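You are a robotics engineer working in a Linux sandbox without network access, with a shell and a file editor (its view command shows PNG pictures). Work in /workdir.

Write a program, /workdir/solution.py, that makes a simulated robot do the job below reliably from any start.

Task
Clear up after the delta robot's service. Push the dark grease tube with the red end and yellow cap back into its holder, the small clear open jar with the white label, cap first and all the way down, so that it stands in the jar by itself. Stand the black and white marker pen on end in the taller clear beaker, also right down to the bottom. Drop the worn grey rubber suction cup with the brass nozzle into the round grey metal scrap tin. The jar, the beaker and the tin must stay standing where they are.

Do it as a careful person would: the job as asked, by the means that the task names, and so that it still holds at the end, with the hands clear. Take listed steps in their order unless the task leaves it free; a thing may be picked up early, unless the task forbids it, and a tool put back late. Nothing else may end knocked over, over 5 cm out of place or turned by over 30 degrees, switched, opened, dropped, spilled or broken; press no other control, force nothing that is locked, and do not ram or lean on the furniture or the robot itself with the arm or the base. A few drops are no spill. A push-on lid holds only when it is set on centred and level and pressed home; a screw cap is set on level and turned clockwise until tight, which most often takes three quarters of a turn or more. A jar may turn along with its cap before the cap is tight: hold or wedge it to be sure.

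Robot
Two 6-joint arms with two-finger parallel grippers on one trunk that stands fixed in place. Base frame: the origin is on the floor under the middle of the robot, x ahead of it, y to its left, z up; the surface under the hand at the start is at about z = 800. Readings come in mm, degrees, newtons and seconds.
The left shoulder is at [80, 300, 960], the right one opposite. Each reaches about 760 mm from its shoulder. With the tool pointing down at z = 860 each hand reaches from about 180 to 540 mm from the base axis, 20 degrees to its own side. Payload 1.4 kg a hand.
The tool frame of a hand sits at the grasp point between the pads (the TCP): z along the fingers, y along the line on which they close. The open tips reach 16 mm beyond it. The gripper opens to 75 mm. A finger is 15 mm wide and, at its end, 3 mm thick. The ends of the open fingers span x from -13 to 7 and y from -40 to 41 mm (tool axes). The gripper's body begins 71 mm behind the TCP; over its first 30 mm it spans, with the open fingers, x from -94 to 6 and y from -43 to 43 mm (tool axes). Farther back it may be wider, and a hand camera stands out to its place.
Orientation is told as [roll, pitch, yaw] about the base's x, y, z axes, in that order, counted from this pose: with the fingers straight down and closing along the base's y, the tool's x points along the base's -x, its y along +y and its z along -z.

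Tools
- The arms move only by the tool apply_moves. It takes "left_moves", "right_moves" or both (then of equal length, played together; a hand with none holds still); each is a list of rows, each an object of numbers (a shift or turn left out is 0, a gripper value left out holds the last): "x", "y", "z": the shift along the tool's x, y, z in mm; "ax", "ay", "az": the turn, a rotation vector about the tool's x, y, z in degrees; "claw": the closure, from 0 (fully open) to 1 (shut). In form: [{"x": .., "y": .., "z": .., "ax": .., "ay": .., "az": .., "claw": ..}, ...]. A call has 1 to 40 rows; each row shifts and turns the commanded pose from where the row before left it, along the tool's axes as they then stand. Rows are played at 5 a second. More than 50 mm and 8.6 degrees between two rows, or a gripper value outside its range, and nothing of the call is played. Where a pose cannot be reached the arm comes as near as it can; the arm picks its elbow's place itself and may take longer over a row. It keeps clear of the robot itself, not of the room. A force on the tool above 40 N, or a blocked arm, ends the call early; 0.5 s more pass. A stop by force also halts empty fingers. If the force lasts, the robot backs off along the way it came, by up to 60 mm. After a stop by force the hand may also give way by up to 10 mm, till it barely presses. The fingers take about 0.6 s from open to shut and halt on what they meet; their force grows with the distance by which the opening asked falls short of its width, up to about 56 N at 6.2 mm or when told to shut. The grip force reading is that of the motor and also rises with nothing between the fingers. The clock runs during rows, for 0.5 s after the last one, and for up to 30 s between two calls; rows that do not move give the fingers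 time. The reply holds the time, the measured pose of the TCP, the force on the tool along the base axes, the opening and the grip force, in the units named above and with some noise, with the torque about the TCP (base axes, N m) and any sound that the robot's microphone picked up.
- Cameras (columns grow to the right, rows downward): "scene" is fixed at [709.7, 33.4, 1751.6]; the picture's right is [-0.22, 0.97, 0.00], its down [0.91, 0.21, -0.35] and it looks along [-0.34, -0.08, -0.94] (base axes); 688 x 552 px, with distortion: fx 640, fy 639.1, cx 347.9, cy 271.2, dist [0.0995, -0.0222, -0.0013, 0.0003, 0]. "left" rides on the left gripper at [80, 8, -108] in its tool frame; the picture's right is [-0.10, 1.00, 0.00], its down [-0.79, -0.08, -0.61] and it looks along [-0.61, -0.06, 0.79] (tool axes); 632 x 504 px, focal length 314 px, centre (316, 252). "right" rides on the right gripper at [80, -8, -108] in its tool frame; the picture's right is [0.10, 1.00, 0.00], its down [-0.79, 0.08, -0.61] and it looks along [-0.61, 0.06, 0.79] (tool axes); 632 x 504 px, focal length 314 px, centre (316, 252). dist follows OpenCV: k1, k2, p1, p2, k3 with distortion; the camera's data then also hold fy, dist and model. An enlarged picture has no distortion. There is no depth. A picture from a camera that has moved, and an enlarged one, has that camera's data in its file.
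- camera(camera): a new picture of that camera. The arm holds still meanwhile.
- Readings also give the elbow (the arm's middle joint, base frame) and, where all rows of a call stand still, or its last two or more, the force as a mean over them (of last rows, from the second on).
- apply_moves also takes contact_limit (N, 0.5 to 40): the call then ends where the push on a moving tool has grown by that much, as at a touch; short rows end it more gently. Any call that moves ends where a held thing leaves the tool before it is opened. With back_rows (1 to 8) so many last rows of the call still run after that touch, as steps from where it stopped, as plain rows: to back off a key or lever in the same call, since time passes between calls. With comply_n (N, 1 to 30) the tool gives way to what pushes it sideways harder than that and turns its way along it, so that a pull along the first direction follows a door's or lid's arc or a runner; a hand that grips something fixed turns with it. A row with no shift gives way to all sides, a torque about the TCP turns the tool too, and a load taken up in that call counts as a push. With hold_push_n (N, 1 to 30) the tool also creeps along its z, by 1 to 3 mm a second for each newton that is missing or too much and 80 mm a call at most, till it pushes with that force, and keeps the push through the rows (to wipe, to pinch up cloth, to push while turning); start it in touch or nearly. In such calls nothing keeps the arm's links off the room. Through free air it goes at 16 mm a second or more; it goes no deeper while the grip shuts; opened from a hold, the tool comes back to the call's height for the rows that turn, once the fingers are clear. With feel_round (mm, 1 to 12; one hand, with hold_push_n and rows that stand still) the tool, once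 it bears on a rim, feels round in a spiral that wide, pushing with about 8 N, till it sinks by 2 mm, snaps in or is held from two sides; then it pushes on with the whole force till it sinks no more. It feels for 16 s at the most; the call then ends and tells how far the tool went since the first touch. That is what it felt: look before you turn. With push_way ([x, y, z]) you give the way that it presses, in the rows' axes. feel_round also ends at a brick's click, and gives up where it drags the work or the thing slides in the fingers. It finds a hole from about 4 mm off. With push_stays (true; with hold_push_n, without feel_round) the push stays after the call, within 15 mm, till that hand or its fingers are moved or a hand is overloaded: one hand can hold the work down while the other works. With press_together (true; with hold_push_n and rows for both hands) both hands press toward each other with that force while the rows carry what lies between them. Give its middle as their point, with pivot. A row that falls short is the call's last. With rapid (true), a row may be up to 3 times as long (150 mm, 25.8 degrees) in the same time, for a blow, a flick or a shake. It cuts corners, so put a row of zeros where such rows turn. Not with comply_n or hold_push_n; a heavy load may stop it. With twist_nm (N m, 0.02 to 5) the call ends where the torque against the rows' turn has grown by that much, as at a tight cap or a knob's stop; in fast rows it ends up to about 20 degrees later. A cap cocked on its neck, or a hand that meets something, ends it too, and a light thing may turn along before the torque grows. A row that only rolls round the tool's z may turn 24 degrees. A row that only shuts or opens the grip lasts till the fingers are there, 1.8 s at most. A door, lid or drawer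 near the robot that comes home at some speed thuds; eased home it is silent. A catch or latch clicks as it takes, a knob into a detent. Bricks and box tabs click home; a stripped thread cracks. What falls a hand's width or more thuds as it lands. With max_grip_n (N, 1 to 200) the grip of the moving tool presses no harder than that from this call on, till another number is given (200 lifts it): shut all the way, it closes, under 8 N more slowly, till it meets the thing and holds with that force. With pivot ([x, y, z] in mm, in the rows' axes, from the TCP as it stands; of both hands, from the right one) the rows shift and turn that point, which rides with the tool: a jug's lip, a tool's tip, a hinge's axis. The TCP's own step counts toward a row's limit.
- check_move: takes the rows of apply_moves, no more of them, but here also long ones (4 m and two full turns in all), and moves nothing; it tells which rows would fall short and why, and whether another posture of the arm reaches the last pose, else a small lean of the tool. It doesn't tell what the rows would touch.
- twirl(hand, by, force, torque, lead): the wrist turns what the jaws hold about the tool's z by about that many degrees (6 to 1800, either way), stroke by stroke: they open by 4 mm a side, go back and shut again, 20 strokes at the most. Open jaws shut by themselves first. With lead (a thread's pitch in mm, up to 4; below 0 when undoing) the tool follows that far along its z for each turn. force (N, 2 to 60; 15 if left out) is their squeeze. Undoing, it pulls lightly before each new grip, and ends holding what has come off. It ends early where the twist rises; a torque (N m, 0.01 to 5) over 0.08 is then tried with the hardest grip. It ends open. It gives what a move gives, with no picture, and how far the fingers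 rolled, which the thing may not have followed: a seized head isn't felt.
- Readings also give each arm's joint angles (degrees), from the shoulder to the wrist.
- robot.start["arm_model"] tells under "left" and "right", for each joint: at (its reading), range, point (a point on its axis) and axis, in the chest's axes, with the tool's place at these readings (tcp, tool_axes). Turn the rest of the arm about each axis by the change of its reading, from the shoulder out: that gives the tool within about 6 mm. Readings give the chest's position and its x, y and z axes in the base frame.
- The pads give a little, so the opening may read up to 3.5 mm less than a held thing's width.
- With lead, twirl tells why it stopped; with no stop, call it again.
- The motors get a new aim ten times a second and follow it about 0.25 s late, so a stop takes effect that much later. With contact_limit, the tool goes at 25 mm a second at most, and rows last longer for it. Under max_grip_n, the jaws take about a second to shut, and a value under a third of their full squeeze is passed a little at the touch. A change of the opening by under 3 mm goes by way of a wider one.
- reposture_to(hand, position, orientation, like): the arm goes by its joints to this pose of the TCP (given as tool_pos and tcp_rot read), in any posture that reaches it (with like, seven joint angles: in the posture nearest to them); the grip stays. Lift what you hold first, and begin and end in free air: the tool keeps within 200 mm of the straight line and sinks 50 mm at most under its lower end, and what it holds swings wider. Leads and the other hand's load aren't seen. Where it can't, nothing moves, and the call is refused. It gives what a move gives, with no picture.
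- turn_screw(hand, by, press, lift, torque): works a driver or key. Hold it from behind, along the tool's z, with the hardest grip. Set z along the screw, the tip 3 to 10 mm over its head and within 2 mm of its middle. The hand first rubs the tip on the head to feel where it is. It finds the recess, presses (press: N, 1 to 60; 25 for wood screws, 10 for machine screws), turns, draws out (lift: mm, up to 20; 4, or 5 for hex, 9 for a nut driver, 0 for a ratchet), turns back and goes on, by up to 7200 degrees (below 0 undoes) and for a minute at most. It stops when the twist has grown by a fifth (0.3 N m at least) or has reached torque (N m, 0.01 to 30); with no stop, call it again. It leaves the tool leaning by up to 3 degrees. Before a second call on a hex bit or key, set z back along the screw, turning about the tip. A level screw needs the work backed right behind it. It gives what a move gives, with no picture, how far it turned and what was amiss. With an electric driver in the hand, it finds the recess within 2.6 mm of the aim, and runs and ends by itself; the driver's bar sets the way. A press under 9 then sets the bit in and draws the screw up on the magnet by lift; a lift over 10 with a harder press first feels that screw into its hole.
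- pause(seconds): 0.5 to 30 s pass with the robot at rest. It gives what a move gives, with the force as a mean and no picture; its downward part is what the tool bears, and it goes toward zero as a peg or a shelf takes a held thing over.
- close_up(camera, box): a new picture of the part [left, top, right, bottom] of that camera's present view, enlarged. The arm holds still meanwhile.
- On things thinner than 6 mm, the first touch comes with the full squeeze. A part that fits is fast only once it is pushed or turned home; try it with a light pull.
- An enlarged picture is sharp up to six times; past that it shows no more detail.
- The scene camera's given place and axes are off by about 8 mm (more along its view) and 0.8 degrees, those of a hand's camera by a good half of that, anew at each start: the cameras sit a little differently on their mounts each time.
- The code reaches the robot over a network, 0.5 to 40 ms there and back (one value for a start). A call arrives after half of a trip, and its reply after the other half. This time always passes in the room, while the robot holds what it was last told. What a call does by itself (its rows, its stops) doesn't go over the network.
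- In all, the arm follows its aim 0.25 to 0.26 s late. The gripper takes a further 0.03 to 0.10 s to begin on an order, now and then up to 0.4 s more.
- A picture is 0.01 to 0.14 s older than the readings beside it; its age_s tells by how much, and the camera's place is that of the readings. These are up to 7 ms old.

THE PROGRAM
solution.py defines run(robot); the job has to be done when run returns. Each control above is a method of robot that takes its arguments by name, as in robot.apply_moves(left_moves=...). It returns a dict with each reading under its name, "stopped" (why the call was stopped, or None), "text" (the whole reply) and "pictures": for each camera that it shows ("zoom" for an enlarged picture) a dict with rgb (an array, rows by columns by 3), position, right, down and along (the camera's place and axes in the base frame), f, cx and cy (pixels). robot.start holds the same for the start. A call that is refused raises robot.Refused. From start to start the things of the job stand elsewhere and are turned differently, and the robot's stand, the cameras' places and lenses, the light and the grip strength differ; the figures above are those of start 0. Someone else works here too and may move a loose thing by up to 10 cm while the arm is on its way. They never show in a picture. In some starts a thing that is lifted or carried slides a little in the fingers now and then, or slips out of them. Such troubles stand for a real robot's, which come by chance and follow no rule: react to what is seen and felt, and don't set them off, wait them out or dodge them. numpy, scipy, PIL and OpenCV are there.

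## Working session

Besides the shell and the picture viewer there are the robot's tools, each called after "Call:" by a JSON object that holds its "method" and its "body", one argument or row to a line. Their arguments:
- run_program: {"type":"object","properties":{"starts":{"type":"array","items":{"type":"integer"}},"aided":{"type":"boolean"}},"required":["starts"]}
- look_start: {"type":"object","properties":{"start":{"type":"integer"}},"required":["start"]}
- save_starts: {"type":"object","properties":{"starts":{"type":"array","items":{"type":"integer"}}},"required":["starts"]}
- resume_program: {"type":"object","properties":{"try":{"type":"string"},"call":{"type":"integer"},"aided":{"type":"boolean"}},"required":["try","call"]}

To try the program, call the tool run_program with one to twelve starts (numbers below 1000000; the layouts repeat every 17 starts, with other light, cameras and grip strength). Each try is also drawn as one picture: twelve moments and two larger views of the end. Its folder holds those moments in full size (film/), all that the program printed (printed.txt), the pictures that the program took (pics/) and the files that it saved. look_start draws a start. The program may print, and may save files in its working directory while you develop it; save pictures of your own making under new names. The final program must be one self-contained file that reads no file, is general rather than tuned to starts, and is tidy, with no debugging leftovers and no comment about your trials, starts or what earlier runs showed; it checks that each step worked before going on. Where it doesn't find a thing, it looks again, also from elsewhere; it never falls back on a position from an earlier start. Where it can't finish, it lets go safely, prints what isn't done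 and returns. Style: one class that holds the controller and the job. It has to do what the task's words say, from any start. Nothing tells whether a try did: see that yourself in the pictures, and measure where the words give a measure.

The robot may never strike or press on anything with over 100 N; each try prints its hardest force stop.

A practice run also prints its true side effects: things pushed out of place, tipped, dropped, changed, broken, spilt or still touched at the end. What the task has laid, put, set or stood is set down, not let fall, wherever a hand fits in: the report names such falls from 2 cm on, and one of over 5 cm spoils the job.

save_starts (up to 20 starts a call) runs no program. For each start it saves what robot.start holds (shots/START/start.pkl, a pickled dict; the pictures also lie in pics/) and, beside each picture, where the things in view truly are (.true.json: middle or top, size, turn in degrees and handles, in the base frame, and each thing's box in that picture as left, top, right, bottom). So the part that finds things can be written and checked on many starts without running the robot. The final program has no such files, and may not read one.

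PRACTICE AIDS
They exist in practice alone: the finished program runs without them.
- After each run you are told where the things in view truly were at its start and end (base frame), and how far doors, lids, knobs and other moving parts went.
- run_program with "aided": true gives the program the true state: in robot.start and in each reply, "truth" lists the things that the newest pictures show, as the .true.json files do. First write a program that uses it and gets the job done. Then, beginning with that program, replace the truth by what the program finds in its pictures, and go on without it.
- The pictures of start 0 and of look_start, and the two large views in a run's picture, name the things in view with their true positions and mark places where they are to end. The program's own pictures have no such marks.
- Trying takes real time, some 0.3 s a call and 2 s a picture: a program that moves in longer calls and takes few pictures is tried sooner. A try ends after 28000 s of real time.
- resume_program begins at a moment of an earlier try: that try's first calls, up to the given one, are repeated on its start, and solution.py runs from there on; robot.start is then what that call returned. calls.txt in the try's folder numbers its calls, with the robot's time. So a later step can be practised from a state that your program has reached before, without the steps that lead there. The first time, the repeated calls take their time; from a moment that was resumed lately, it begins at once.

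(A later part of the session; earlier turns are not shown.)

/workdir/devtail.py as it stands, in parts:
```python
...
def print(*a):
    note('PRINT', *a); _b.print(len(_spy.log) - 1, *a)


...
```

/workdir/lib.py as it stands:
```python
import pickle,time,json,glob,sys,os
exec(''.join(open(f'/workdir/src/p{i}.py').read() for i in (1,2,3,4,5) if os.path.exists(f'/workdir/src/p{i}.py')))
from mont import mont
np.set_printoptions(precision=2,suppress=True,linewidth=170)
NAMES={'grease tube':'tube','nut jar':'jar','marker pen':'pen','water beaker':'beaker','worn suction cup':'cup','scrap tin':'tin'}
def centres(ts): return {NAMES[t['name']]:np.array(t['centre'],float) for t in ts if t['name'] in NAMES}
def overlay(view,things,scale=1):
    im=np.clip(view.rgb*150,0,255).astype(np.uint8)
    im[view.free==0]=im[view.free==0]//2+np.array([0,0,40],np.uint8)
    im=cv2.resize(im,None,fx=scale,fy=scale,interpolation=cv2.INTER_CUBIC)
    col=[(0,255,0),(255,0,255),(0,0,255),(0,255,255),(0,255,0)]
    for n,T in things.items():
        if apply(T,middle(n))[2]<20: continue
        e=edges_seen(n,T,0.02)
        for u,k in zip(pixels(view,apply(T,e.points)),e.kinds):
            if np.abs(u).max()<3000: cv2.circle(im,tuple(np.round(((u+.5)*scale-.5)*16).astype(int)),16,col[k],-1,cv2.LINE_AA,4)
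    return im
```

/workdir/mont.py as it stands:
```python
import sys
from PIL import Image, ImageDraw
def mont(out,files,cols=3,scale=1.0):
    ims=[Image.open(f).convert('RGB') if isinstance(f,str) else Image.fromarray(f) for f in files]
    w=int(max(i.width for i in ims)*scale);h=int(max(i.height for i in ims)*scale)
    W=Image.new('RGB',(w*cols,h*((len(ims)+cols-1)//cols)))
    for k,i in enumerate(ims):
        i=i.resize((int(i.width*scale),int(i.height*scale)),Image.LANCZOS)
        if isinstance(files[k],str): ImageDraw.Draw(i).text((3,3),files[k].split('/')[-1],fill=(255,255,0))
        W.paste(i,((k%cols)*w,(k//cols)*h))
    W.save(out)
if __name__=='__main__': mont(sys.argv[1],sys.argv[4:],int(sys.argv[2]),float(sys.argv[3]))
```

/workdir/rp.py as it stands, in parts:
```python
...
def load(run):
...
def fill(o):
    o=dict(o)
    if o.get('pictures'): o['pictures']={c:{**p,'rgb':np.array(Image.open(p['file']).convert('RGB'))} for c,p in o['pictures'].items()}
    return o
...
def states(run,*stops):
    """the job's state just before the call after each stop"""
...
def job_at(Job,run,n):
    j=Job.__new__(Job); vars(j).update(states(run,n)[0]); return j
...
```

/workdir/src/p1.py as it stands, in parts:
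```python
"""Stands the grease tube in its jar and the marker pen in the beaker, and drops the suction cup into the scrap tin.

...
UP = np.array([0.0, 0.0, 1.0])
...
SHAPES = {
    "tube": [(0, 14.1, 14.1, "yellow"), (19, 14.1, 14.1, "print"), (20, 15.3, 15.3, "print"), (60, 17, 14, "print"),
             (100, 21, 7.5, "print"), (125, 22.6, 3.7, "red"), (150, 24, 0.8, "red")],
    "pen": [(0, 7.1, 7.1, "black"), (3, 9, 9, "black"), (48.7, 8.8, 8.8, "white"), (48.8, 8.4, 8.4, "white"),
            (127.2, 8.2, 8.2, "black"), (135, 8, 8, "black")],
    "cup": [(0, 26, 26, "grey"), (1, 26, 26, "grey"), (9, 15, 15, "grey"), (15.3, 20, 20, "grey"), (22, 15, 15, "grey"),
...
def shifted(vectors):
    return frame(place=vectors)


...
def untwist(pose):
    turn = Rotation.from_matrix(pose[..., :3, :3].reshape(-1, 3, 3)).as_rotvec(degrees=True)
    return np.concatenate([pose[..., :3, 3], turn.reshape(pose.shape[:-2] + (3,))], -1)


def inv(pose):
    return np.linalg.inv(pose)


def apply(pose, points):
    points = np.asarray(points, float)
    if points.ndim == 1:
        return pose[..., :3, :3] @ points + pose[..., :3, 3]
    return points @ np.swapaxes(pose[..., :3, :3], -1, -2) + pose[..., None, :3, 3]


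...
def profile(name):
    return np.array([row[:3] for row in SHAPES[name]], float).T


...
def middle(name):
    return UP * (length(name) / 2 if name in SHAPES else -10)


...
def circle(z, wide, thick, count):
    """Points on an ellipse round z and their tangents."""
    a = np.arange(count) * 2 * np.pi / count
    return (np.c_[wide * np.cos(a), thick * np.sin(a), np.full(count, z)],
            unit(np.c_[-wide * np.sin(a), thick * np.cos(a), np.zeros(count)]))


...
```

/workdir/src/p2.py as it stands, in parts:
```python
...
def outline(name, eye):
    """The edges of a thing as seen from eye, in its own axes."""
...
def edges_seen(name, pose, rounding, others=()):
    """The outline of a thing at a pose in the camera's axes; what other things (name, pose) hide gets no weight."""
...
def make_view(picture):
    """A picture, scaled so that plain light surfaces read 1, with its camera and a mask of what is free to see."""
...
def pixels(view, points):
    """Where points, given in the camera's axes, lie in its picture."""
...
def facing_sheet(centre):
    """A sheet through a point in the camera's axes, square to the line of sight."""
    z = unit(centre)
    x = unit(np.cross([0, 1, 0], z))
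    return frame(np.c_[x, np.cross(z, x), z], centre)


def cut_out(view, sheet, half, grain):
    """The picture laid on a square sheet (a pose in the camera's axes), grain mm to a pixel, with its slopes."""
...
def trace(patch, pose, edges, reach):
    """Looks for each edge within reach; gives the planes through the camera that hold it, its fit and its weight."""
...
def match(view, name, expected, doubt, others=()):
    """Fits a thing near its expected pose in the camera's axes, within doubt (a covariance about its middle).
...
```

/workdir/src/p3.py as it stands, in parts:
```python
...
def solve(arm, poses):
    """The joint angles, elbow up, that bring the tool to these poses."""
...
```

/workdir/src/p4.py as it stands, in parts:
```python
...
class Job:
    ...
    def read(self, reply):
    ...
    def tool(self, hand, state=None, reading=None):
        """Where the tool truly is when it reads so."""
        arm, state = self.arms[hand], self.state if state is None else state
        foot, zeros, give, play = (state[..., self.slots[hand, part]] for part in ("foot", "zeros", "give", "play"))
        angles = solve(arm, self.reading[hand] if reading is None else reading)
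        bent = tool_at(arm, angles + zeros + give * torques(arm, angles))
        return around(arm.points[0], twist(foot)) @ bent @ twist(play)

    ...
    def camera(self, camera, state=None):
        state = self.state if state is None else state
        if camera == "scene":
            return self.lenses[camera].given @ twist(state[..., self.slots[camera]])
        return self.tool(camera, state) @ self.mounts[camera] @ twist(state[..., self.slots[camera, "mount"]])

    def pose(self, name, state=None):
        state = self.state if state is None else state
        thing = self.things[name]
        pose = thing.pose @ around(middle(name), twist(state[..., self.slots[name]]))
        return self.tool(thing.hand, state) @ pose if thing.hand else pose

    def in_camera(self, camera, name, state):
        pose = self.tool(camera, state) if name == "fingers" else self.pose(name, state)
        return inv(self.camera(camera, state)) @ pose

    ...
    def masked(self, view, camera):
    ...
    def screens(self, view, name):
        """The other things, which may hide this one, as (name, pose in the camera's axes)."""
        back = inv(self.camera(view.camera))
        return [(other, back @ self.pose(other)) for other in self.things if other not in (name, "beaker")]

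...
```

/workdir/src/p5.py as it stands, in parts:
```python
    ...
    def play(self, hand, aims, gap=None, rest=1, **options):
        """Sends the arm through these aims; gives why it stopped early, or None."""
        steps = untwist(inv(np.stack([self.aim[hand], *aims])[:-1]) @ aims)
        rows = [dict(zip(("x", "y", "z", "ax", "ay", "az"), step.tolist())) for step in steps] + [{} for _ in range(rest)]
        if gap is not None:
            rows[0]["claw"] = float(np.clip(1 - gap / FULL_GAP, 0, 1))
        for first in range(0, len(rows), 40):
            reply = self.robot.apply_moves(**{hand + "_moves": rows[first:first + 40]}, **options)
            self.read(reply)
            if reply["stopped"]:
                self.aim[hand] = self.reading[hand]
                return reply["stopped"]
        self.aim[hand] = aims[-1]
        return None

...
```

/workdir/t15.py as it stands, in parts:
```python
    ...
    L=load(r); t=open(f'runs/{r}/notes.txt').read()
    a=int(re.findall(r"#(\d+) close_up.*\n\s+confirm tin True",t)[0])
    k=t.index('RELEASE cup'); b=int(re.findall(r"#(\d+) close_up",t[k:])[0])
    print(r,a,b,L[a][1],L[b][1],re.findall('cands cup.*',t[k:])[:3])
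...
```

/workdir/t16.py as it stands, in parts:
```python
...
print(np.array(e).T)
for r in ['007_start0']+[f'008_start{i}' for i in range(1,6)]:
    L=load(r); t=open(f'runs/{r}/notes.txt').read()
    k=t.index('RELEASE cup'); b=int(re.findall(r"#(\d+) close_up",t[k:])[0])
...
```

View /workdir/tmp/a.png

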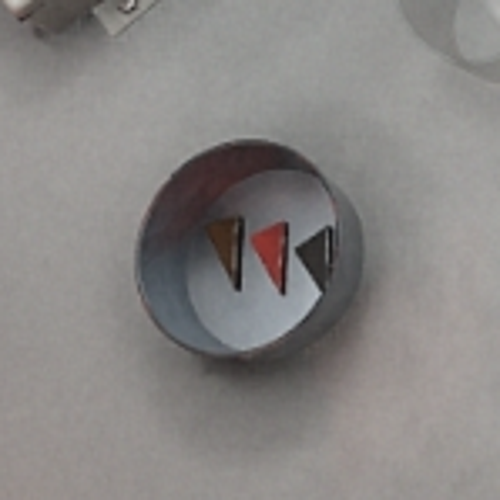

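```bash
cd /workdir && cat > t17.py <<'EOF'
from rp import *
import re
for r in sys.argv[1:]:
    L=pickle.load(open(f'runs/{r}/log.pkl','rb')); t=open(f'runs/{r}/notes.txt').read()
    k=t.index('RELEASE tube'); b=int(re.findall(r"#(\d+) ",t[k:])[0])
    print(r,b)
    for i in range(b-14,b+6):
        T={x['name']:x for x in L[i][2].get('truth',[])}
        if 'grease tube' in T and L[i][0]!='apply_moves':
            x=T['grease tube']; s=(x['centre'],x['tilt'],x['yaw'],x['foot_top_z'],T.get('nut jar',{}).get('centre'))
            if s!=globals().get('last'): print('  ',i,*s)
            last=s
EOF
python3 t17.py 007_start0 008_start{1,2,3,4,5,6}
```

```text
007_start0 54
   42 [479.0, 20.0, 948.0] 4 -31.0 [872.0, 1024.0] [480.0, 20.0, 834.0]
   49 [479.0, 20.0, 916.0] 4 -31.0 [840.0, 993.0] [480.0, 20.0, 834.0]
   53 [479.0, 19.0, 880.0] 5 -31.0 [803.0, 957.0] [480.0, 20.0, 834.0]
   57 [485.0, 17.0, 879.0] 0 -31.0 [804.0, 954.0] [480.0, 20.0, 834.0]
008_start1 50
   38 [478.0, 66.0, 948.0] 4 -30.0 [871.0, 1024.0] [480.0, 70.0, 834.0]
   45 [479.0, 68.0, 914.0] 4 -30.0 [838.0, 991.0] [480.0, 70.0, 834.0]
   49 [481.0, 70.0, 880.0] 5 -30.0 [803.0, 957.0] [480.0, 70.0, 834.0]
   53 [485.0, 68.0, 879.0] 2 -30.0 [804.0, 955.0] [480.0, 70.0, 834.0]
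008_start2 54
   44 [478.0, 70.0, 948.0] 3 -30.0 [872.0, 1025.0] [480.0, 70.0, 834.0]
   45 [478.0, 70.0, 949.0] 3 -30.0 [872.0, 1025.0] [480.0, 70.0, 834.0]
   46 [478.0, 70.0, 949.0] 4 -30.0 [872.0, 1025.0] [480.0, 70.0, 834.0]
   49 [478.0, 67.0, 915.0] 4 -30.0 [839.0, 991.0] [480.0, 70.0, 834.0]
   51 [478.0, 67.0, 915.0] 4 -30.0 [838.0, 991.0] [480.0, 70.0, 834.0]
   53 [483.0, 65.0, 880.0] 4 -30.0 [803.0, 957.0] [480.0, 70.0, 834.0]
   57 [483.0, 66.0, 880.0] 5 -30.0 [803.0, 957.0] [480.0, 70.0, 834.0]
008_start3 51
   39 [472.0, 71.0, 951.0] 5 -29.0 [875.0, 1028.0] [480.0, 70.0, 834.0]
   41 [472.0, 71.0, 951.0] 5 -29.0 [874.0, 1028.0] [480.0, 70.0, 834.0]
   46 [472.0, 75.0, 915.0] 4 -28.0 [839.0, 992.0] [480.0, 70.0, 834.0]
   50 [474.0, 74.0, 884.0] 5 -28.0 [807.0, 961.0] [480.0, 70.0, 834.0]
   54 [480.0, 71.0, 879.0] 0 -28.0 [804.0, 954.0] [480.0, 70.0, 834.0]
008_start4 69
   59 [478.0, 69.0, 949.0] 3 -29.0 [872.0, 1025.0] [480.0, 70.0, 834.0]
   64 [478.0, 69.0, 914.0] 4 -29.0 [838.0, 991.0] [480.0, 70.0, 834.0]
   68 [481.0, 67.0, 880.0] 4 -29.0 [803.0, 957.0] [480.0, 70.0, 834.0]
   72 [484.0, 66.0, 880.0] 3 -29.0 [803.0, 956.0] [480.0, 70.0, 834.0]
008_start5 52
   42 [480.0, 67.0, 950.0] 4 -29.0 [874.0, 1027.0] [480.0, 70.0, 834.0]
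   47 [480.0, 67.0, 914.0] 5 -29.0 [837.0, 991.0] [480.0, 70.0, 834.0]
   51 [484.0, 66.0, 880.0] 5 -29.0 [803.0, 957.0] [481.0, 69.0, 834.0]
008_start6 52
   40 [480.0, 69.0, 948.0] 4 -30.0 [871.0, 1024.0] [480.0, 70.0, 834.0]
   41 [479.0, 68.0, 948.0] 4 -30.0 [871.0, 1024.0] [480.0, 70.0, 834.0]
   42 [479.0, 68.0, 947.0] 4 -30.0 [871.0, 1024.0] [480.0, 70.0, 834.0]
   47 [478.0, 70.0, 911.0] 4 -30.0 [834.0, 987.0] [480.0, 70.0, 834.0]
   51 [481.0, 69.0, 880.0] 5 -30.0 [803.0, 957.0] [480.0, 70.0, 834.0]
   55 [485.0, 67.0, 879.0] 2 -30.0 [804.0, 955.0] [480.0, 70.0, 834.0]
```

```bash
cd /workdir && awk '/^#24 /,/^#55 /' runs/008_start1/notes.txt | grep -v reached | cut -c1-170; cat > t18.py <<'EOF'
from lib import *
from rp import *
r='008_start1'; L=load(r); out=[]
for n in (31,38,39,40):
    if L[n][0]!='camera': print(n,L[n][0]); continue
    c=L[n][1]['camera']; j=job_at(Job,r,n); v=j.masked(make_view(fill(L[n][2])['pictures'][c]),c)
    out.append(overlay(v,{k:j.in_camera(c,k,j.state) for k in j.things}))
    print(n,j.load('left'),j.tool('left'))
mont('tmp/a.png',out,2,1.2)
EOF
python3 t18.py
```

```text
#24 move left 2 rows t 31.3 pos [416.6 199.5 905.2] F [-1.1 -0.7 -1.4] gap 45.0 0.1  
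#25 camera {'camera': 'left'}
     learn left jar 0.74/0.65 tin 0.79/1.00 cup 0.66/0.30 pen 0.80/0.52 beaker 0.45/0.79
     check left there tube 0.48/1.00 tube+ 0.49/1.00 err [-0.6  4.5  0. ] tilt 0/0
#26 move left 3 rows t 32.9 pos [418.1 199.2 906.2] F [-2.7 -1.  -1. ] gap 45.0 0.1  
#27 move left 4 rows t 34.5 pos [418.2 199.2 906.2] F [-2.9 -0.8 -1.4] gap 26.0 0.1  
#28 move left 4 rows t 36.6 pos [418.5 199.5 906.3] F [-0.1  0.3  0. ] gap 15.8 20.6  
#29 move left 5 rows t 38.1 pos [418.4 200.4 932.8] F [ 0.2  0.2 -2.3] gap 15.8 20.8  
#30 camera {'camera': 'left'}
     check left there tube 0.60/0.90 tube+ 0.61/0.92 err [-1.2  5.1  2.2] tilt 2/1
#31 move left 21 rows t 43.3 pos [477.6  71.1 989.3] F [ 4.  -1.8  1.6] gap 15.8 20.4  
#32 camera {'camera': 'left'}
     check left there tube 0.56/0.90 tube+ 0.64/0.91 err [-1.2  2.5  4. ] tilt 3/1
     learn left tin 0.83/0.32 cup 0.58/1.00 beaker 0.62/1.00
     check left hidden jar 0.74/0.25 jar+ 0.75/0.25 err [ 0.   4.4 -0. ] tilt 0/0
#33 camera {'camera': 'right'}
     learn right tin 0.82/0.78 cup 0.80/1.00 pen 0.84/1.00 beaker 0.43/1.00
     check right there jar 0.60/1.00 jar+ 0.61/1.00 err [-0.   4.5  0. ] tilt 0/0
#34 camera {'camera': 'scene'}
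     learn scene tin 0.77/1.00 cup 0.78/1.00 pen 0.76/1.00 beaker 0.87/1.00
     check scene there jar 0.67/0.47 jar+ 0.67/0.47 err [0.  4.5 0. ] tilt 0/0
#35 move left 4 rows t 45.9 pos [478.   66.1 997.9] F [ 3.9 -2.2  0.8] gap 15.8 20.5  
#36 move left 5 rows t 47.5 pos [476.9  67.2 982.4] F [ 3.3 -1.8  1.5] gap 15.8 21.0  
#37 move left 2 rows t 48.4 pos [476.6  66.6 980.8] F [ 2.9 -2.4  0.6] gap 15.8 20.6  
#38 camera {'camera': 'left'}
     check left there tube 0.52/0.92 tube+ 0.56/0.92 err [1.4 7.3 2.7] tilt 1/4
     learn left tin 0.81/0.46 cup 0.58/1.00 beaker 0.57/1.00
     check left hidden jar 0.73/0.22 jar+ 0.72/0.23 err [0.  4.5 0. ] tilt 0/0
#39 camera {'camera': 'right'}
     learn right tin 0.82/0.78 cup 0.80/1.00 pen 0.84/1.00 tube 0.39/0.24 beaker 0.40/1.00
     check right there jar 0.58/1.00 jar+ 0.59/1.00 err [0.  4.5 0. ] tilt 0/0
#40 camera {'camera': 'scene'}
     learn scene tin 0.76/1.00 cup 0.78/1.00 pen 0.77/1.00 beaker 0.87/1.00
     check scene there jar 0.65/0.40 jar+ 0.64/0.38 err [0.1 4.6 0. ] tilt 0/0
#41 move left 7 rows t 51.7 pos [476.5  67.5 952.8] F [ 0.3 -1.6  1.2] gap 15.8 19.7  
#42 move left 2 rows t 52.6 pos [477.2  68.6 950.2] F [-2.2 -0.6  0.3] gap 15.8 21.0  
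#43 move left 2 rows t 53.6 pos [477.3  68.5 945.2] F [-3.3  0.5 -1.4] gap 15.8 20.5  
#44 move left 2 rows t 54.5 pos [478.2  68.3 947. ] F [-0.4 -1.  -0.9] gap 15.8 20.7  
#45 camera {'camera': 'left'}
     check left there tube 0.54/0.92 tube+ 0.51/0.92 err [1.3 6.5 2.9] tilt 0/4
     learn left tin 0.51/0.22 cup 0.53/1.00 beaker 0.53/1.00
     check left there jar 0.78/0.60 jar+ 0.78/0.58 err [-0.2  4.8  0. ] tilt 0/0
#46 camera {'camera': 'right'}
     learn right tin 0.82/0.78 cup 0.80/1.00 pen 0.84/1.00 tube 0.44/0.38 beaker 0.40/1.00
     check right there jar 0.59/0.83 jar+ 0.59/0.83 err [-0.2  4.8  0. ] tilt 0/0
#47 camera {'camera': 'scene'}
     learn scene tin 0.76/1.00 cup 0.79/1.00 pen 0.77/1.00 beaker 0.87/1.00
     check scene there jar 0.64/0.28 jar+ 0.63/0.28 err [-0.1  4.9  0. ] tilt 0/0
#48 move left 8 rows t 57.9 pos [479.4  69.9 912.4] F [-0.1  0.2  1.6] gap 15.8 20.6  
#49 camera {'camera': 'left'}
     check left hidden tube 0.31/0.53 tube+ 0.41/0.48 err [1.4 4.6 3.1] tilt 1/5
RELEASE tube err [1.4 4.6 3.1] tilt 1/5 truth [481.0, 70.0, 880.0] holder err [-0.1  4.9  0. ] tilt 0/0
#50 move left 4 rows t 59.8 pos [480.6  69.  912.6] F [ 0.1 -0.6  0.2] gap 45.8 0.2  
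#51 move left 8 rows t 61.9 pos [449.3  87.6 958.3] F [ 3.3 -3.2  0.7] gap 45.8 0.0  
#52 move left 13 rows t 65.1 pos [ 259.6  274.5 1001.6] F [ 2.3 -0.8  1.4] gap 74.9 0.0  
#53 close_up {'camera': 'scene', 'box': [263, 162, 400, 272]}
     cands tube [(0.69, 486, 74, 871), (0.51, 485, 74, 873), (0.45, 485, 65, 889), (0.41, 481, 77, 898)]
INSIDE tube True err [ 1.9  6.7 -7.7] tilt 2/2
#54 camera {'camera': 'scene'}
     check scene there jar 0.66/0.73 jar+ 0.67/0.73 err [-0.1  4.9  0. ] tilt 0/0
     check scene there tin 0.76/1.00 tin+ 0.77/1.00 err [3.7 3.6 0. ] tilt 0/0
     check scene there cup 0.79/1.00 cup+ 0.79/1.00 err [0.2 2.3 0.1] tilt 0/0
     check scene there pen 0.77/1.00 pen+ 0.76/1.00 err [ 0.3  3.4 -0.2] tilt 90/0
     check scene there beaker 0.87/1.00 beaker+ 0.87/1.00 err [ 1.1  3.3 -0.3] tilt 0/0
GRASP pen {'cost': 13.5, 'hand': 'right', 'heading': 270.0, 'pitch': -10.0, 'hold': 18.0, 'gap': 50.0} [ 0.9 20.   0.   0. ] 0.3s
#55 move right 26 rows t 72.5 pos [ 370.  -130.2  884.3] F [-2.4 -1.4  0.2] gap 50.0 0.1  
31 apply_moves
38 ('tube', array([[ 0.72,  0.  , -0.69, 68.64],
       [-0.  , -1.  , -0.  ,  0.31],
       [-0.69,  0.  , -0.72, 76.16],
       [ 0.  ,  0.  ,  0.  ,  1.  ]])) [[ -0.64   0.5    0.59 476.49]
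 [  0.36   0.86  -0.35  74.01]
 [ -0.68  -0.01  -0.73 977.98]
 [  0.     0.     0.     1.  ]]
39 ('tube', array([[ 0.72,  0.  , -0.69, 68.64],
       [-0.  , -1.  , -0.  ,  0.31],
       [-0.69,  0.  , -0.72, 76.15],
       [ 0.  ,  0.  ,  0.  ,  1.  ]])) [[ -0.64   0.5    0.59 476.48]
 [  0.36   0.86  -0.35  74.05]
 [ -0.68  -0.01  -0.73 978.03]
 [  0.     0.     0.     1.  ]]
40 ('tube', array([[ 0.72,  0.  , -0.69, 68.64],
       [-0.  , -1.  , -0.  ,  0.3 ],
       [-0.69,  0.  , -0.72, 76.15],
       [ 0.  ,  0.  ,  0.  ,  1.  ]])) [[ -0.64   0.5    0.59 476.5 ]
 [  0.36   0.86  -0.35  74.2 ]
 [ -0.68  -0.01  -0.73 978.08]
 [  0.     0.     0.     1.  ]]
```

View /workdir/tmp/a.png

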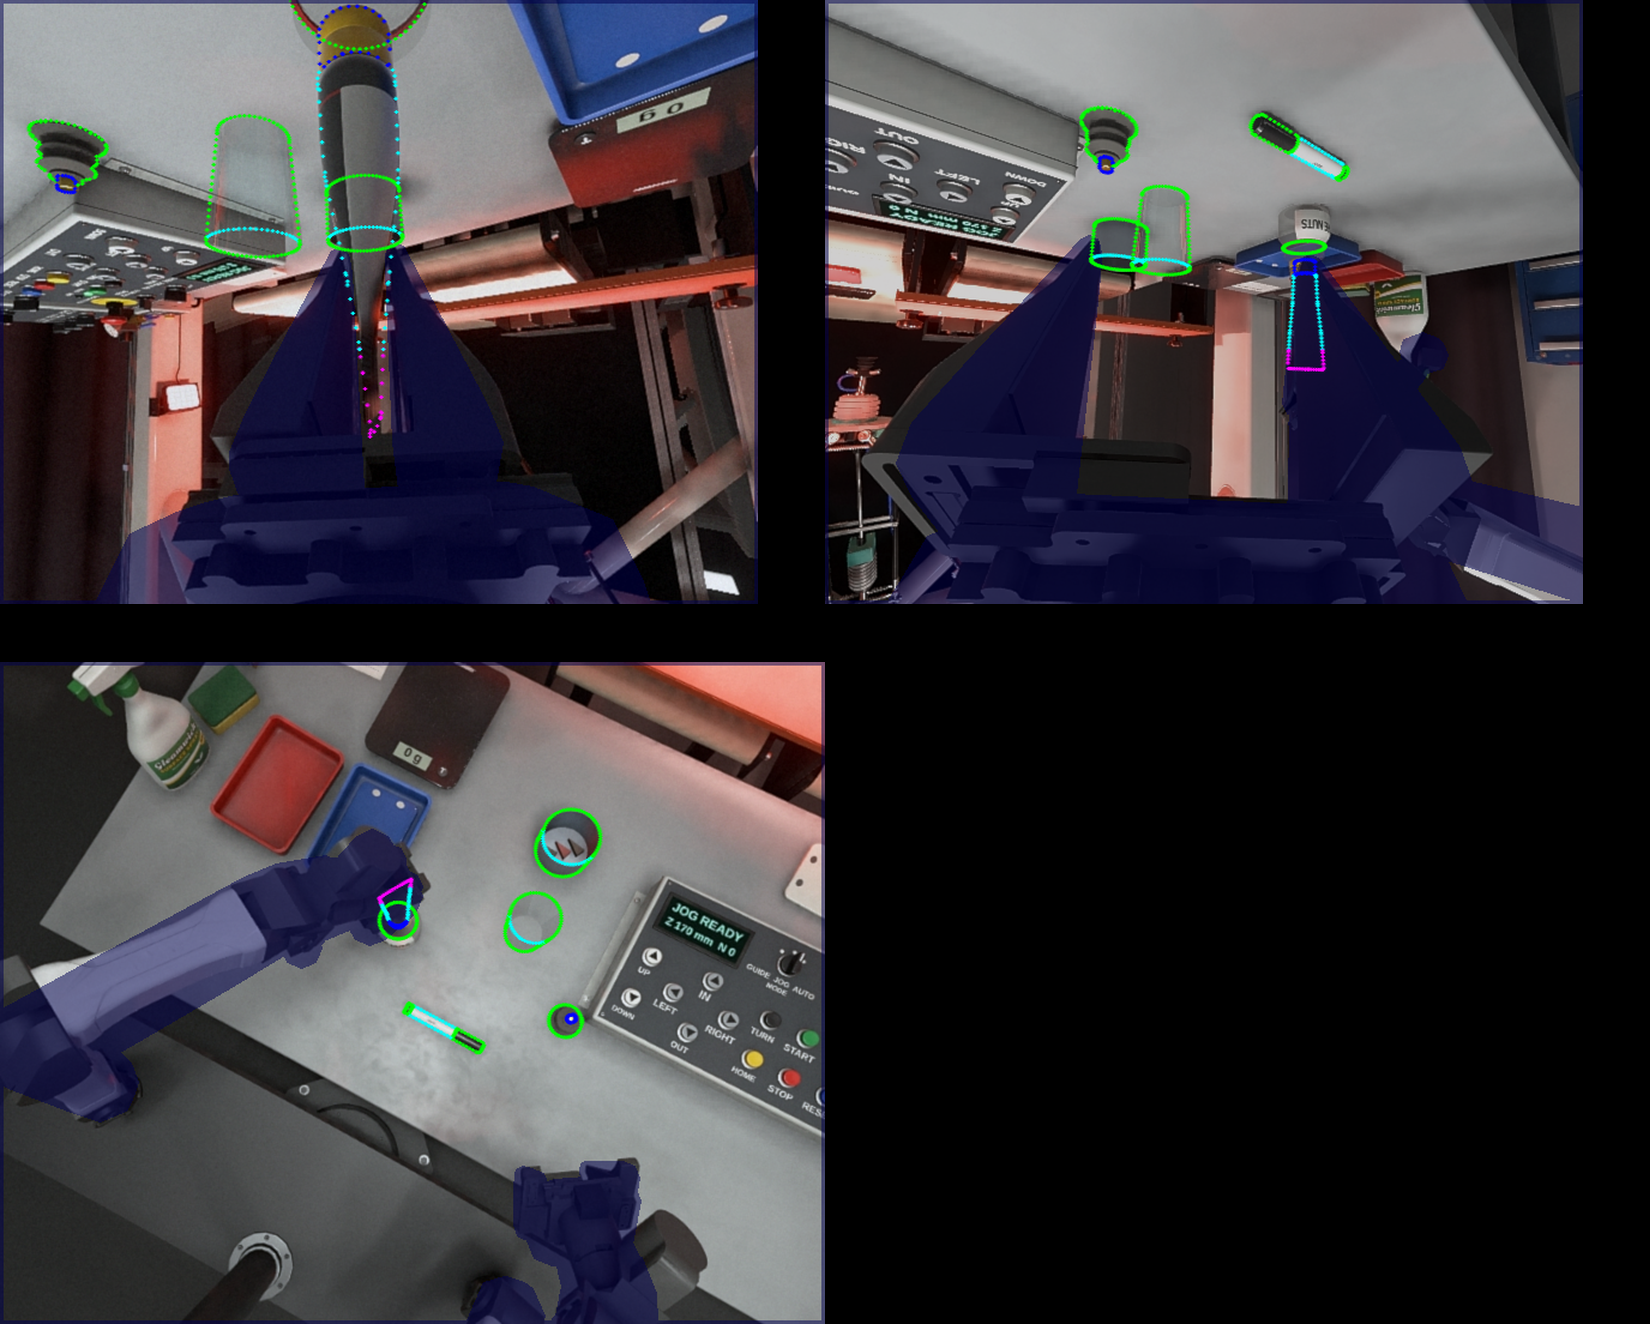

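```bash
cd /workdir && cat > t19.py <<'EOF'
from lib import *
from rp import *
import re
out=[]
for r in ('007_start0','008_start1','008_start2','008_start6'):
    L=load(r); t=open(f'runs/{r}/notes.txt').read(); t=t[t.index('GRASP tube'):]
    ns=[int(a) for a in re.findall(r"#(\d+) camera \{'camera': 'left'\}",t)][:4]
    n=ns[-1]
    j=job_at(Job,r,n); v=j.masked(make_view(fill(L[n][2])['pictures']['left']),'left')
    T=j.in_camera('left','tube',j.state)
    eye=inv(T)[:3,3]; print(r,n,eye)
    # the picture on the plane x=0 of the tube
    z,y=np.mgrid[155:-15:-0.2,-25:25:0.2]
    w=pixels(v,apply(T,np.stack([0*y,y,z],-1))).astype(np.float32)
    im=np.clip(cv2.remap(v.rgb,w,None,cv2.INTER_CUBIC)**0.7*170,0,255).astype(np.uint8)
    zz,_,th=profile('tube')
    for h in range(0,151,5):
        for s in (1,-1): cv2.circle(im,(int((25+s*np.interp(h,zz,th))/0.2),int((155-h)/0.2)),2,(0,255,0) if h%20 else (255,0,255),-1)
    out.append(im)
mont('tmp/a.png',out,4,1.2)
EOF
python3 t19.py 2>&1 | grep -v -i warn
```

```text
  im=np.clip(cv2.remap(v.rgb,w,None,cv2.INTER_CUBIC)**0.7*170,0,255).astype(np.uint8)
  im=np.clip(cv2.remap(v.rgb,w,None,cv2.INTER_CUBIC)**0.7*170,0,255).astype(np.uint8)
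007_start0 27 [141.05 -10.98 134.74]
008_start1 25 [130.46  -9.41 138.05]
008_start2 26 [131.64  -8.67 137.92]
008_start6 25 [135.23  -7.21 133.83]
```

View /workdir/tmp/a.png

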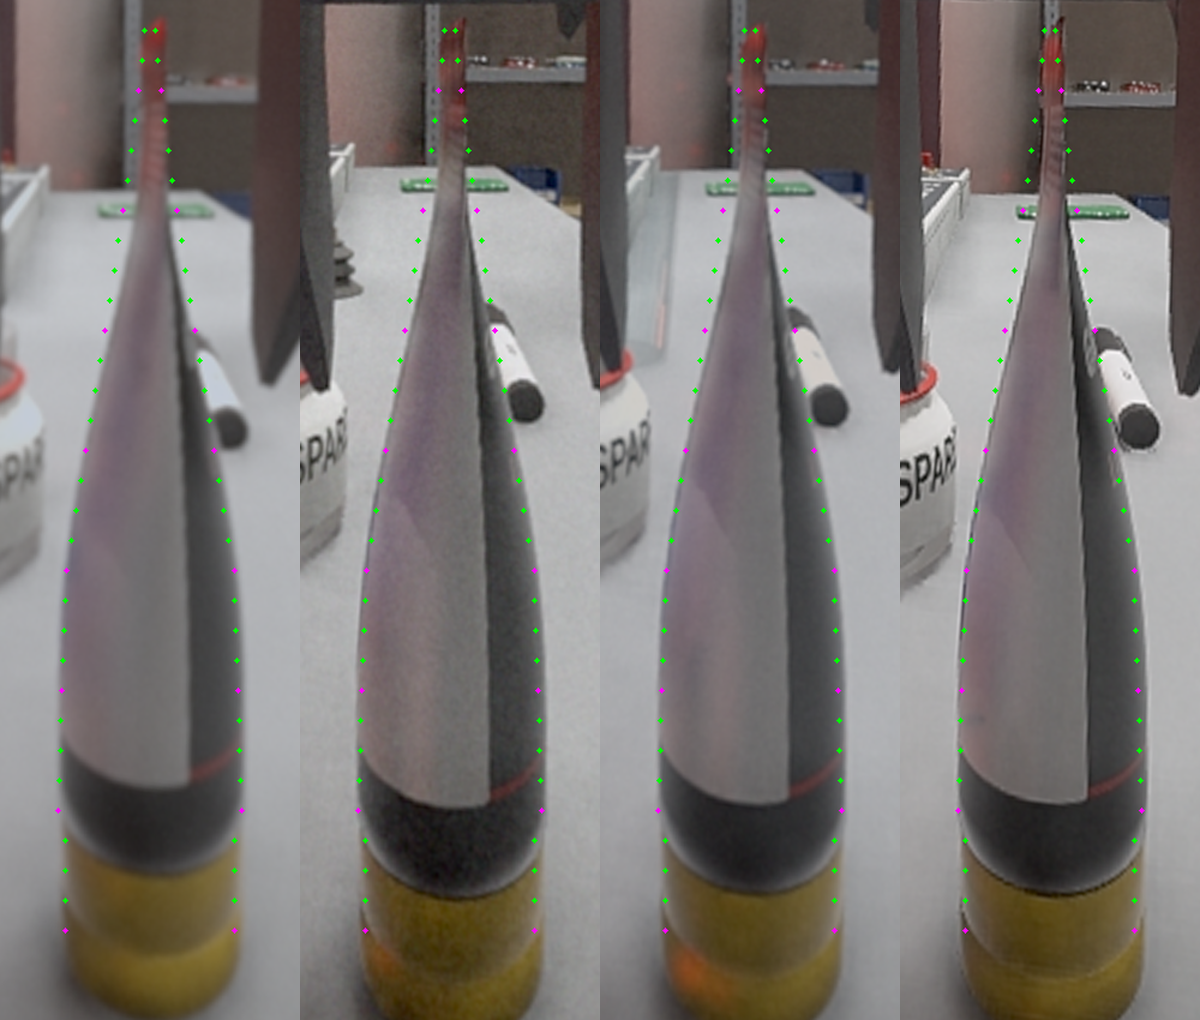

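```bash
cd /workdir && cat > t20.py <<'EOF'
from lib import *
from rp import *
import re
runs=['007_start0']+[f'008_start{i}' for i in (1,2,3,5,6)]
data=[]
for r in runs:
    L=load(r); t=open(f'runs/{r}/notes.txt').read(); t=t[t.index('GRASP tube'):t.index('RELEASE tube')]
    ns=[int(a) for a in re.findall(r"#(\d+) camera \{'camera': 'left'\}",t)]
    states(r,*ns[2:6])
    for n in ns[2:6]:
        j=job_at(Job,r,n); v=j.masked(make_view(fill(L[n][2])['pictures']['left']),'left')
        if n==ns[3]: held=inv(j.tool('left'))@j.pose('tube')
        data.append((r,n,j,v,j.things['tube'].hand, held if n>=ns[3] else None))
new=[(0, 14.1, 14.1, "yellow"), (19, 14.1, 14.1, "print"), (20, 15, 15, "print"), (45, 16.3, 15.1, "print"),(65, 17.5, 13.2, "print"),
             (100, 21, 5.8, "print"), (118,22.2,2.7,"print"),(132, 23, 1.7, "red"), (150, 24, 0.9, "red")]
for shape in (SHAPES['tube'],new):
    SHAPES['tube']=shape; profile.cache_clear(); outline.cache_clear(); print()
    for r,n,j,v,h,held in data:
        E=inv(j.camera('left'))@(j.tool('left')@held if h else j.pose('tube'))
        f=match(v,'tube',E,np.diag(np.square([6,2,4,2,6,2.])))
        d=inv(E)@f.pose
        print(r,n,h,round(f.score,2),'foot',d[:3,3],'grip',apply(d,UP*105)-UP*105,'rot',untwist(d)[3:])
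EOF
time python3 t20.py
```

```text
007_start0 22 None 0.54 foot [2.86 0.36 2.55] grip [-3.3   0.25  2.37] rot [ 0.06 -3.36  0.01]
007_start0 27 None 0.61 foot [ 1.73 -0.12  1.82] grip [-5.05  0.68  1.6 ] rot [-0.44 -3.7  -0.05]
007_start0 35 left 0.56 foot [ 3.72 -3.39  2.92] grip [-4.01 -3.08  2.63] rot [-0.17 -4.22  0.04]
007_start0 37 left 0.64 foot [ 3.42 -3.19  2.83] grip [-3.83 -3.    2.58] rot [-0.12 -3.96  0.51]
008_start1 20 None 0.55 foot [ 3.73 -0.22  3.03] grip [-2.69  0.09  2.84] rot [-0.17 -3.5  -0.  ]
008_start1 25 None 0.61 foot [ 3.03 -0.13  1.03] grip [-3.36  0.14  0.84] rot [-0.15 -3.49  0.25]
008_start1 30 left 0.6 foot [4.72 2.29 2.01] grip [-1.58  2.06  1.82] rot [ 0.13 -3.44 -0.11]
008_start1 32 left 0.59 foot [4.56 2.74 1.96] grip [-2.25  0.65  1.72] rot [ 1.15 -3.72 -0.23]
008_start2 22 None 0.53 foot [3.43 0.   2.76] grip [-3.12  0.2   2.56] rot [-0.11 -3.58 -0.02]
008_start2 26 None 0.59 foot [ 2.87 -0.11  1.64] grip [-3.68  0.55  1.43] rot [-0.36 -3.58 -0.02]
008_start2 34 left 0.58 foot [0.94 0.51 4.26] grip [-4.83  1.03  4.1 ] rot [-0.28 -3.15 -0.25]
008_start2 36 left 0.49 foot [-0.43  1.09  3.25] grip [-5.75 -0.74  3.1 ] rot [ 0.99 -2.9   0.19]
008_start3 22 None 0.55 foot [ 3.84 -0.48  2.53] grip [-2.77 -0.57  2.32] rot [ 0.05 -3.61 -0.07]
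008_start3 25 None 0.59 foot [ 4.23 -0.32  2.32] grip [-3.33  0.07  2.04] rot [-0.2  -4.13 -0.22]
008_start3 32 left 0.47 foot [ 3.14 -1.83 -4.12] grip [ 3.64 -1.95 -4.12] rot [ 0.07  0.27 -0.05]
008_start3 34 left 0.43 foot [ 3.82 -1.91 -3.49] grip [ 4.77  0.45 -3.52] rot [-1.29  0.52  0.1 ]
008_start5 23 None 0.54 foot [3.69 0.2  2.88] grip [-2.88  0.37  2.67] rot [-0.09 -3.59 -0.04]
008_start5 28 None 0.59 foot [2.55 0.04 1.46] grip [-4.87  0.36  1.19] rot [-0.18 -4.05  0.3 ]
008_start5 32 left 0.59 foot [3.38 0.18 3.23] grip [-3.25  1.24  3.02] rot [-0.58 -3.62 -0.06]
008_start5 34 left 0.52 foot [2.72 0.71 2.91] grip [-3.16 -0.53  2.73] rot [ 0.68 -3.21 -0.08]
008_start6 20 None 0.53 foot [ 5.18 -0.21  2.96] grip [-2.23  0.28  2.7 ] rot [-0.27 -4.04  0.04]
008_start6 25 None 0.59 foot [4.3  0.06 1.41] grip [-4.17  0.36  1.07] rot [-0.16 -4.63 -0.26]
008_start6 31 left 0.55 foot [5.13 0.41 1.47] grip [-1.86 -0.49  1.23] rot [ 0.5  -3.81 -0.12]
008_start6 33 left 0.51 foot [2.64 0.44 0.37] grip [-0.58  0.41  0.32] rot [ 0.01 -1.76  0.16]

007_start0 22 None 0.69 foot [3.16 0.33 2.77] grip [-3.35  0.21  2.57] rot [ 0.06 -3.56  0.05]
007_start0 27 None 0.71 foot [ 2.34 -0.18  2.46] grip [-4.08  0.42  2.26] rot [-0.32 -3.51 -0.41]
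007_start0 35 left 0.63 foot [ 3.24 -3.42  2.44] grip [-4.61 -3.14  2.15] rot [-0.16 -4.29  0.18]
007_start0 37 left 0.66 foot [ 3.   -3.16  2.3 ] grip [-4.52 -2.96  2.03] rot [-0.12 -4.11  0.35]
008_start1 20 None 0.68 foot [ 3.86 -0.26  3.1 ] grip [-2.72  0.08  2.89] rot [-0.19 -3.59 -0.12]
008_start1 25 None 0.71 foot [ 4.27 -0.36  2.39] grip [-2.3   0.11  2.18] rot [-0.26 -3.59  0.15]
008_start1 30 left 0.57 foot [4.7  2.32 2.08] grip [-1.21  1.96  1.91] rot [ 0.2  -3.22 -0.18]
008_start1 32 left 0.53 foot [3.84 2.96 1.31] grip [-2.19  0.44  1.11] rot [ 1.38 -3.29 -0.13]
008_start2 22 None 0.66 foot [3.49 0.01 2.87] grip [-2.78  0.17  2.68] rot [-0.09 -3.42 -0.08]
008_start2 26 None 0.64 foot [ 3.54 -0.2   2.66] grip [-1.84  0.26  2.52] rot [-0.25 -2.94 -0.17]
008_start2 34 left 0.66 foot [1.21 0.46 4.6 ] grip [-4.09  1.09  4.46] rot [-0.33 -2.9  -0.35]
008_start2 36 left 0.56 foot [-0.1   1.28  3.64] grip [-5.52 -0.83  3.48] rot [ 1.14 -2.96  0.32]
008_start3 22 None 0.7 foot [ 3.82 -0.44  2.48] grip [-2.99 -0.37  2.26] rot [-0.03 -3.72 -0.3 ]
008_start3 25 None 0.65 foot [ 4.67 -0.31  2.82] grip [-2.44 -0.13  2.58] rot [-0.09 -3.88 -0.27]
008_start3 32 left 0.5 foot [ 2.6  -1.67 -4.59] grip [ 3.75 -1.95 -4.6 ] rot [ 0.15  0.63 -0.02]
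008_start3 34 left 0.35 foot [ 3.17 -1.57 -4.12] grip [ 4.24  0.06 -4.14] rot [-0.89  0.58 -0.14]
008_start5 23 None 0.67 foot [3.84 0.18 3.01] grip [-2.57  0.42  2.81] rot [-0.13 -3.5  -0.14]
008_start5 28 None 0.69 foot [ 3.43 -0.04  2.8 ] grip [-2.7   0.2   2.62] rot [-0.13 -3.35 -0.1 ]
008_start5 32 left 0.64 foot [3.32 0.19 3.28] grip [-3.03  1.22  3.08] rot [-0.56 -3.47 -0.21]
008_start5 34 left 0.56 foot [2.66 0.74 2.77] grip [-3.32 -0.3   2.6 ] rot [ 0.56 -3.26  0.16]
008_start6 20 None 0.65 foot [ 4.88 -0.15  2.72] grip [-2.23  0.06  2.48] rot [-0.11 -3.88 -0.13]
008_start6 25 None 0.69 foot [ 4.89 -0.    2.21] grip [-3.11  0.34  1.91] rot [-0.18 -4.37 -0.32]
008_start6 31 left 0.63 foot [5.09 0.34 1.42] grip [-1.96 -0.05  1.19] rot [ 0.22 -3.85 -0.37]
008_start6 33 left 0.64 foot [4.57 0.42 1.01] grip [-2.5  -0.14  0.77] rot [ 0.31 -3.86 -0.07]
real	1m6.108s
user	1m3.928s
sys	0m2.944s
```

```bash
cd /workdir && cat > t21.py <<'EOF'
from lib import *
from rp import *
import re
runs=['007_start0']+[f'008_start{i}' for i in (1,2,3,4,5,6)]
data=[]
for r in runs:
    L=load(r); t=open(f'runs/{r}/notes.txt').read(); k=t.index('GRASP tube')
    ns=[int(a) for a in re.findall(r"#(\d+) camera \{'camera': 'left'\}",t[k:])][:4]
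    ns+=[int(a) for a in re.findall(r"#(\d+) camera \{'camera': '(?:left|right)'\}",t[:k])]
    ns+=[int(a) for a in re.findall(r"#(\d+) close_up.*\n\s+confirm tube True",t[:k])]
    states(r,*ns)
    for n in ns:
        j=job_at(Job,r,n); c=L[n][1]['camera']; v=j.masked(make_view(list(fill(L[n][2])['pictures'].values())[0]),c)
        if j.things['tube'].hand: continue
        data.append([r,n,c,v,j.in_camera(c,'tube',j.state),j.screens(v,'tube')])
rows=[[0, 14.2, 14.2, "yellow"], [19, 14.2, 14.2, "print"], [20, 15, 15, "print"], [45, 16.3, 15.1, "print"],[65, 17.5, 13.2, "print"],
             [100, 21, 5.8, "print"], [118,22.2,2.7,"print"],[130, 23, 1.7, "red"], [150, 24, 0.9, "red"]]
K=len(rows)
for it in range(5):
    SHAPES['tube']=[tuple(r) for r in rows]; profile.cache_clear(); outline.cache_clear()
    z,w,th=profile('tube'); P=3*K; H=np.zeros((P+3*len(data),)*2); g=np.zeros(len(H)); sc=[]
    for i,(r,n,c,v,T,scr) in enumerate(data):
        e=edges_seen('tube',T,0.02,scr); dist=np.linalg.norm(apply(T,middle('tube')))
        patch=cut_out(v,facing_sheet(apply(T,middle('tube'))),130,0.6)
        planes,fit,wt=trace(patch,T,e,2.0 if it<2 else 1.3)
        miss=(apply(T,e.points)*planes).sum(1); N=planes@T[:3,:3]; p=e.points
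        hat=np.stack([np.interp(p[:,2],z,np.eye(K)[k]) for k in range(K)],1)
        J=np.zeros((len(p),len(H)))
        J[:,:K]=hat*N[:,2:]; J[:,K:2*K]=hat*(N[:,0]*p[:,0]/np.interp(p[:,2],z,w))[:,None]; J[:,2*K:P]=hat*(N[:,1]*p[:,1]/np.interp(p[:,2],z,th))[:,None]
        J[:,P+3*i:P+3*i+3]=N
        W=(wt>0)*fit**2/(max(0.4,0.6*dist/v.f)**2+miss**2)*0.1
        H+=J.T*W@J; g-=J.T@(W*miss); sc.append((wt*fit/(1+miss**4)).sum()/max(wt.sum(),.1))
    pr=np.r_[[1e4,1,1,1e4,1e4,1e4,1e4,.3,1e4],np.full(2*K,1.0),np.tile([.3,.3,2.],len(data))]
    for a,b in ((K,K+1),(K,2*K),(K,2*K+1),(K+2,2*K+2),(1,2)):
        d=np.zeros(len(H)); d[a]=1; d[b]=-1; H+=1e4*np.outer(d,d)
    s=np.linalg.solve(H+np.diag(pr),g)
    for k in range(K):
        for m in range(3): rows[k][m]=round(float(rows[k][m]+s[m*K+k]),2)
    for i,d in enumerate(data): d[4]=d[4]@shifted(s[P+3*i:P+3*i+3])
    print(np.mean(sc),rows)
SHAPES['tube']=[tuple(r) for r in rows]; profile.cache_clear(); outline.cache_clear()
for r,n,c,v,T,scr in data[:20]:
    f=match(v,'tube',T,np.diag(np.square([6,2,4,2,6,2.])),scr)
    if f.seen: d=inv(T)@f.pose; print(r,n,c,round(f.score,2),'foot',d[:3,3],'grip',apply(d,UP*105)-UP*105,'rot',untwist(d)[3:])
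EOF
time python3 t21.py
```

```text
0.6070506980625906 [[-0.0, 14.39, 14.39, 'yellow'], [20.34, 14.39, 14.39, 'print'], [21.34, 14.94, 14.94, 'print'], [45.0, 15.83, 15.31, 'print'], [65.0, 17.24, 13.84, 'print'], [100.0, 21.08, 6.05, 'print'], [118.0, 22.08, 2.65, 'print'], [129.89, 22.76, 1.48, 'red'], [150.0, 23.96, 0.78, 'red']]
0.6888220169244024 [[0.0, 14.47, 14.47, 'yellow'], [20.88, 14.47, 14.47, 'print'], [21.88, 15.02, 15.02, 'print'], [45.0, 15.64, 15.34, 'print'], [65.0, 17.13, 13.91, 'print'], [100.0, 21.16, 6.34, 'print'], [118.0, 22.04, 2.62, 'print'], [129.78, 22.67, 1.37, 'red'], [150.0, 23.92, 0.7, 'red']]
0.7070315113509701 [[0.0, 14.49, 14.49, 'yellow'], [21.03, 14.49, 14.49, 'print'], [22.03, 15.09, 15.09, 'print'], [45.0, 15.58, 15.33, 'print'], [65.0, 17.12, 13.93, 'print'], [100.0, 21.22, 6.55, 'print'], [118.0, 22.02, 2.6, 'print'], [129.63, 22.6, 1.32, 'red'], [150.0, 23.86, 0.65, 'red']]
0.711058786697166 [[0.0, 14.5, 14.5, 'yellow'], [21.08, 14.5, 14.5, 'print'], [22.08, 15.12, 15.12, 'print'], [45.0, 15.49, 15.32, 'print'], [65.0, 17.11, 13.93, 'print'], [100.0, 21.25, 6.67, 'print'], [118.0, 22.02, 2.59, 'print'], [129.51, 22.57, 1.3, 'red'], [150.0, 23.84, 0.64, 'red']]
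0.7154854659723658 [[0.0, 14.5, 14.5, 'yellow'], [21.09, 14.5, 14.5, 'print'], [22.09, 15.14, 15.14, 'print'], [45.0, 15.43, 15.32, 'print'], [65.0, 17.12, 13.93, 'print'], [100.0, 21.26, 6.73, 'print'], [118.0, 22.03, 2.59, 'print'], [129.3, 22.55, 1.31, 'red'], [150.0, 23.82, 0.62, 'red']]
007_start0 16 left 0.68 foot [-0.97  0.17 -0.57] grip [ 0.89 -0.05 -0.58] rot [ 0.12  1.02 -0.02]
007_start0 17 left 0.68 foot [-0.86  0.19 -0.48] grip [ 0.9  -0.05 -0.49] rot [0.13 0.96 0.04]
007_start0 22 left 0.73 foot [-0.09  0.07 -0.05] grip [ 0.05 -0.06 -0.05] rot [0.07 0.08 0.14]
007_start0 27 left 0.78 foot [ 0.02 -0.03  0.03] grip [0.18 0.05 0.03] rot [-0.04  0.09 -0.2 ]
007_start0 12 left 0.74 foot [-1.13 -1.41 -0.5 ] grip [-0.08  0.03 -0.52] rot [-0.78  0.57 -0.18]
007_start0 13 right 0.73 foot [ 3.2  -1.48 -0.68] grip [ 0.45  0.13 -0.72] rot [-0.88 -1.5   0.14]
007_start0 10 scene 0.7 foot [ 0.43  0.52 -0.48] grip [-0.54 -0.79 -0.49] rot [ 0.72 -0.53 -0.13]
008_start1 16 left 0.74 foot [-0.04  0.01  0.06] grip [0.4  0.05 0.06] rot [-0.02  0.24 -0.03]
008_start1 17 left 0.76 foot [-0.27 -0.07 -0.1 ] grip [ 0.75  0.04 -0.1 ] rot [-0.06  0.56 -0.09]
008_start1 20 left 0.75 foot [0.04 0.01 0.04] grip [ 0.14 -0.    0.04] rot [0.01 0.06 0.24]
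008_start1 25 left 0.78 foot [-0.18  0.06 -0.17] grip [-0.32  0.07 -0.17] rot [-0.01 -0.08  0.26]
008_start1 12 left 0.81 foot [-0.4  -0.21 -0.13] grip [ 0.06 -0.05 -0.13] rot [-0.09  0.25  0.18]
008_start1 13 right 0.71 foot [ 2.29 -1.21 -0.37] grip [ 0.22  0.17 -0.4 ] rot [-0.75 -1.13  0.03]
008_start1 10 scene 0.72 foot [-0.09 -0.22  0.16] grip [-0.06  0.06  0.16] rot [-0.15  0.02  0.27]
008_start2 16 left 0.68 foot [-0.51 -0.13 -0.33] grip [ 0.77  0.15 -0.33] rot [-0.15  0.7  -0.01]
008_start2 17 left 0.68 foot [-0.5  -0.13 -0.28] grip [ 0.85  0.12 -0.29] rot [-0.14  0.74  0.08]
008_start2 22 left 0.72 foot [-0.31 -0.04 -0.44] grip [-0.56  0.06 -0.44] rot [-0.05 -0.14  0.28]
008_start2 26 left 0.77 foot [-0.28 -0.01 -0.31] grip [-0.2   0.06 -0.31] rot [-0.04  0.05  0.17]
008_start2 12 left 0.78 foot [-0.42 -0.32 -0.09] grip [ 0.12  0.12 -0.09] rot [-0.24  0.29  0.17]
008_start2 13 right 0.72 foot [ 2.86 -1.25 -0.54] grip [ 0.1   0.17 -0.58] rot [-0.77 -1.51  0.08]
real	0m58.015s
user	1m3.408s
sys	0m2.342s
```

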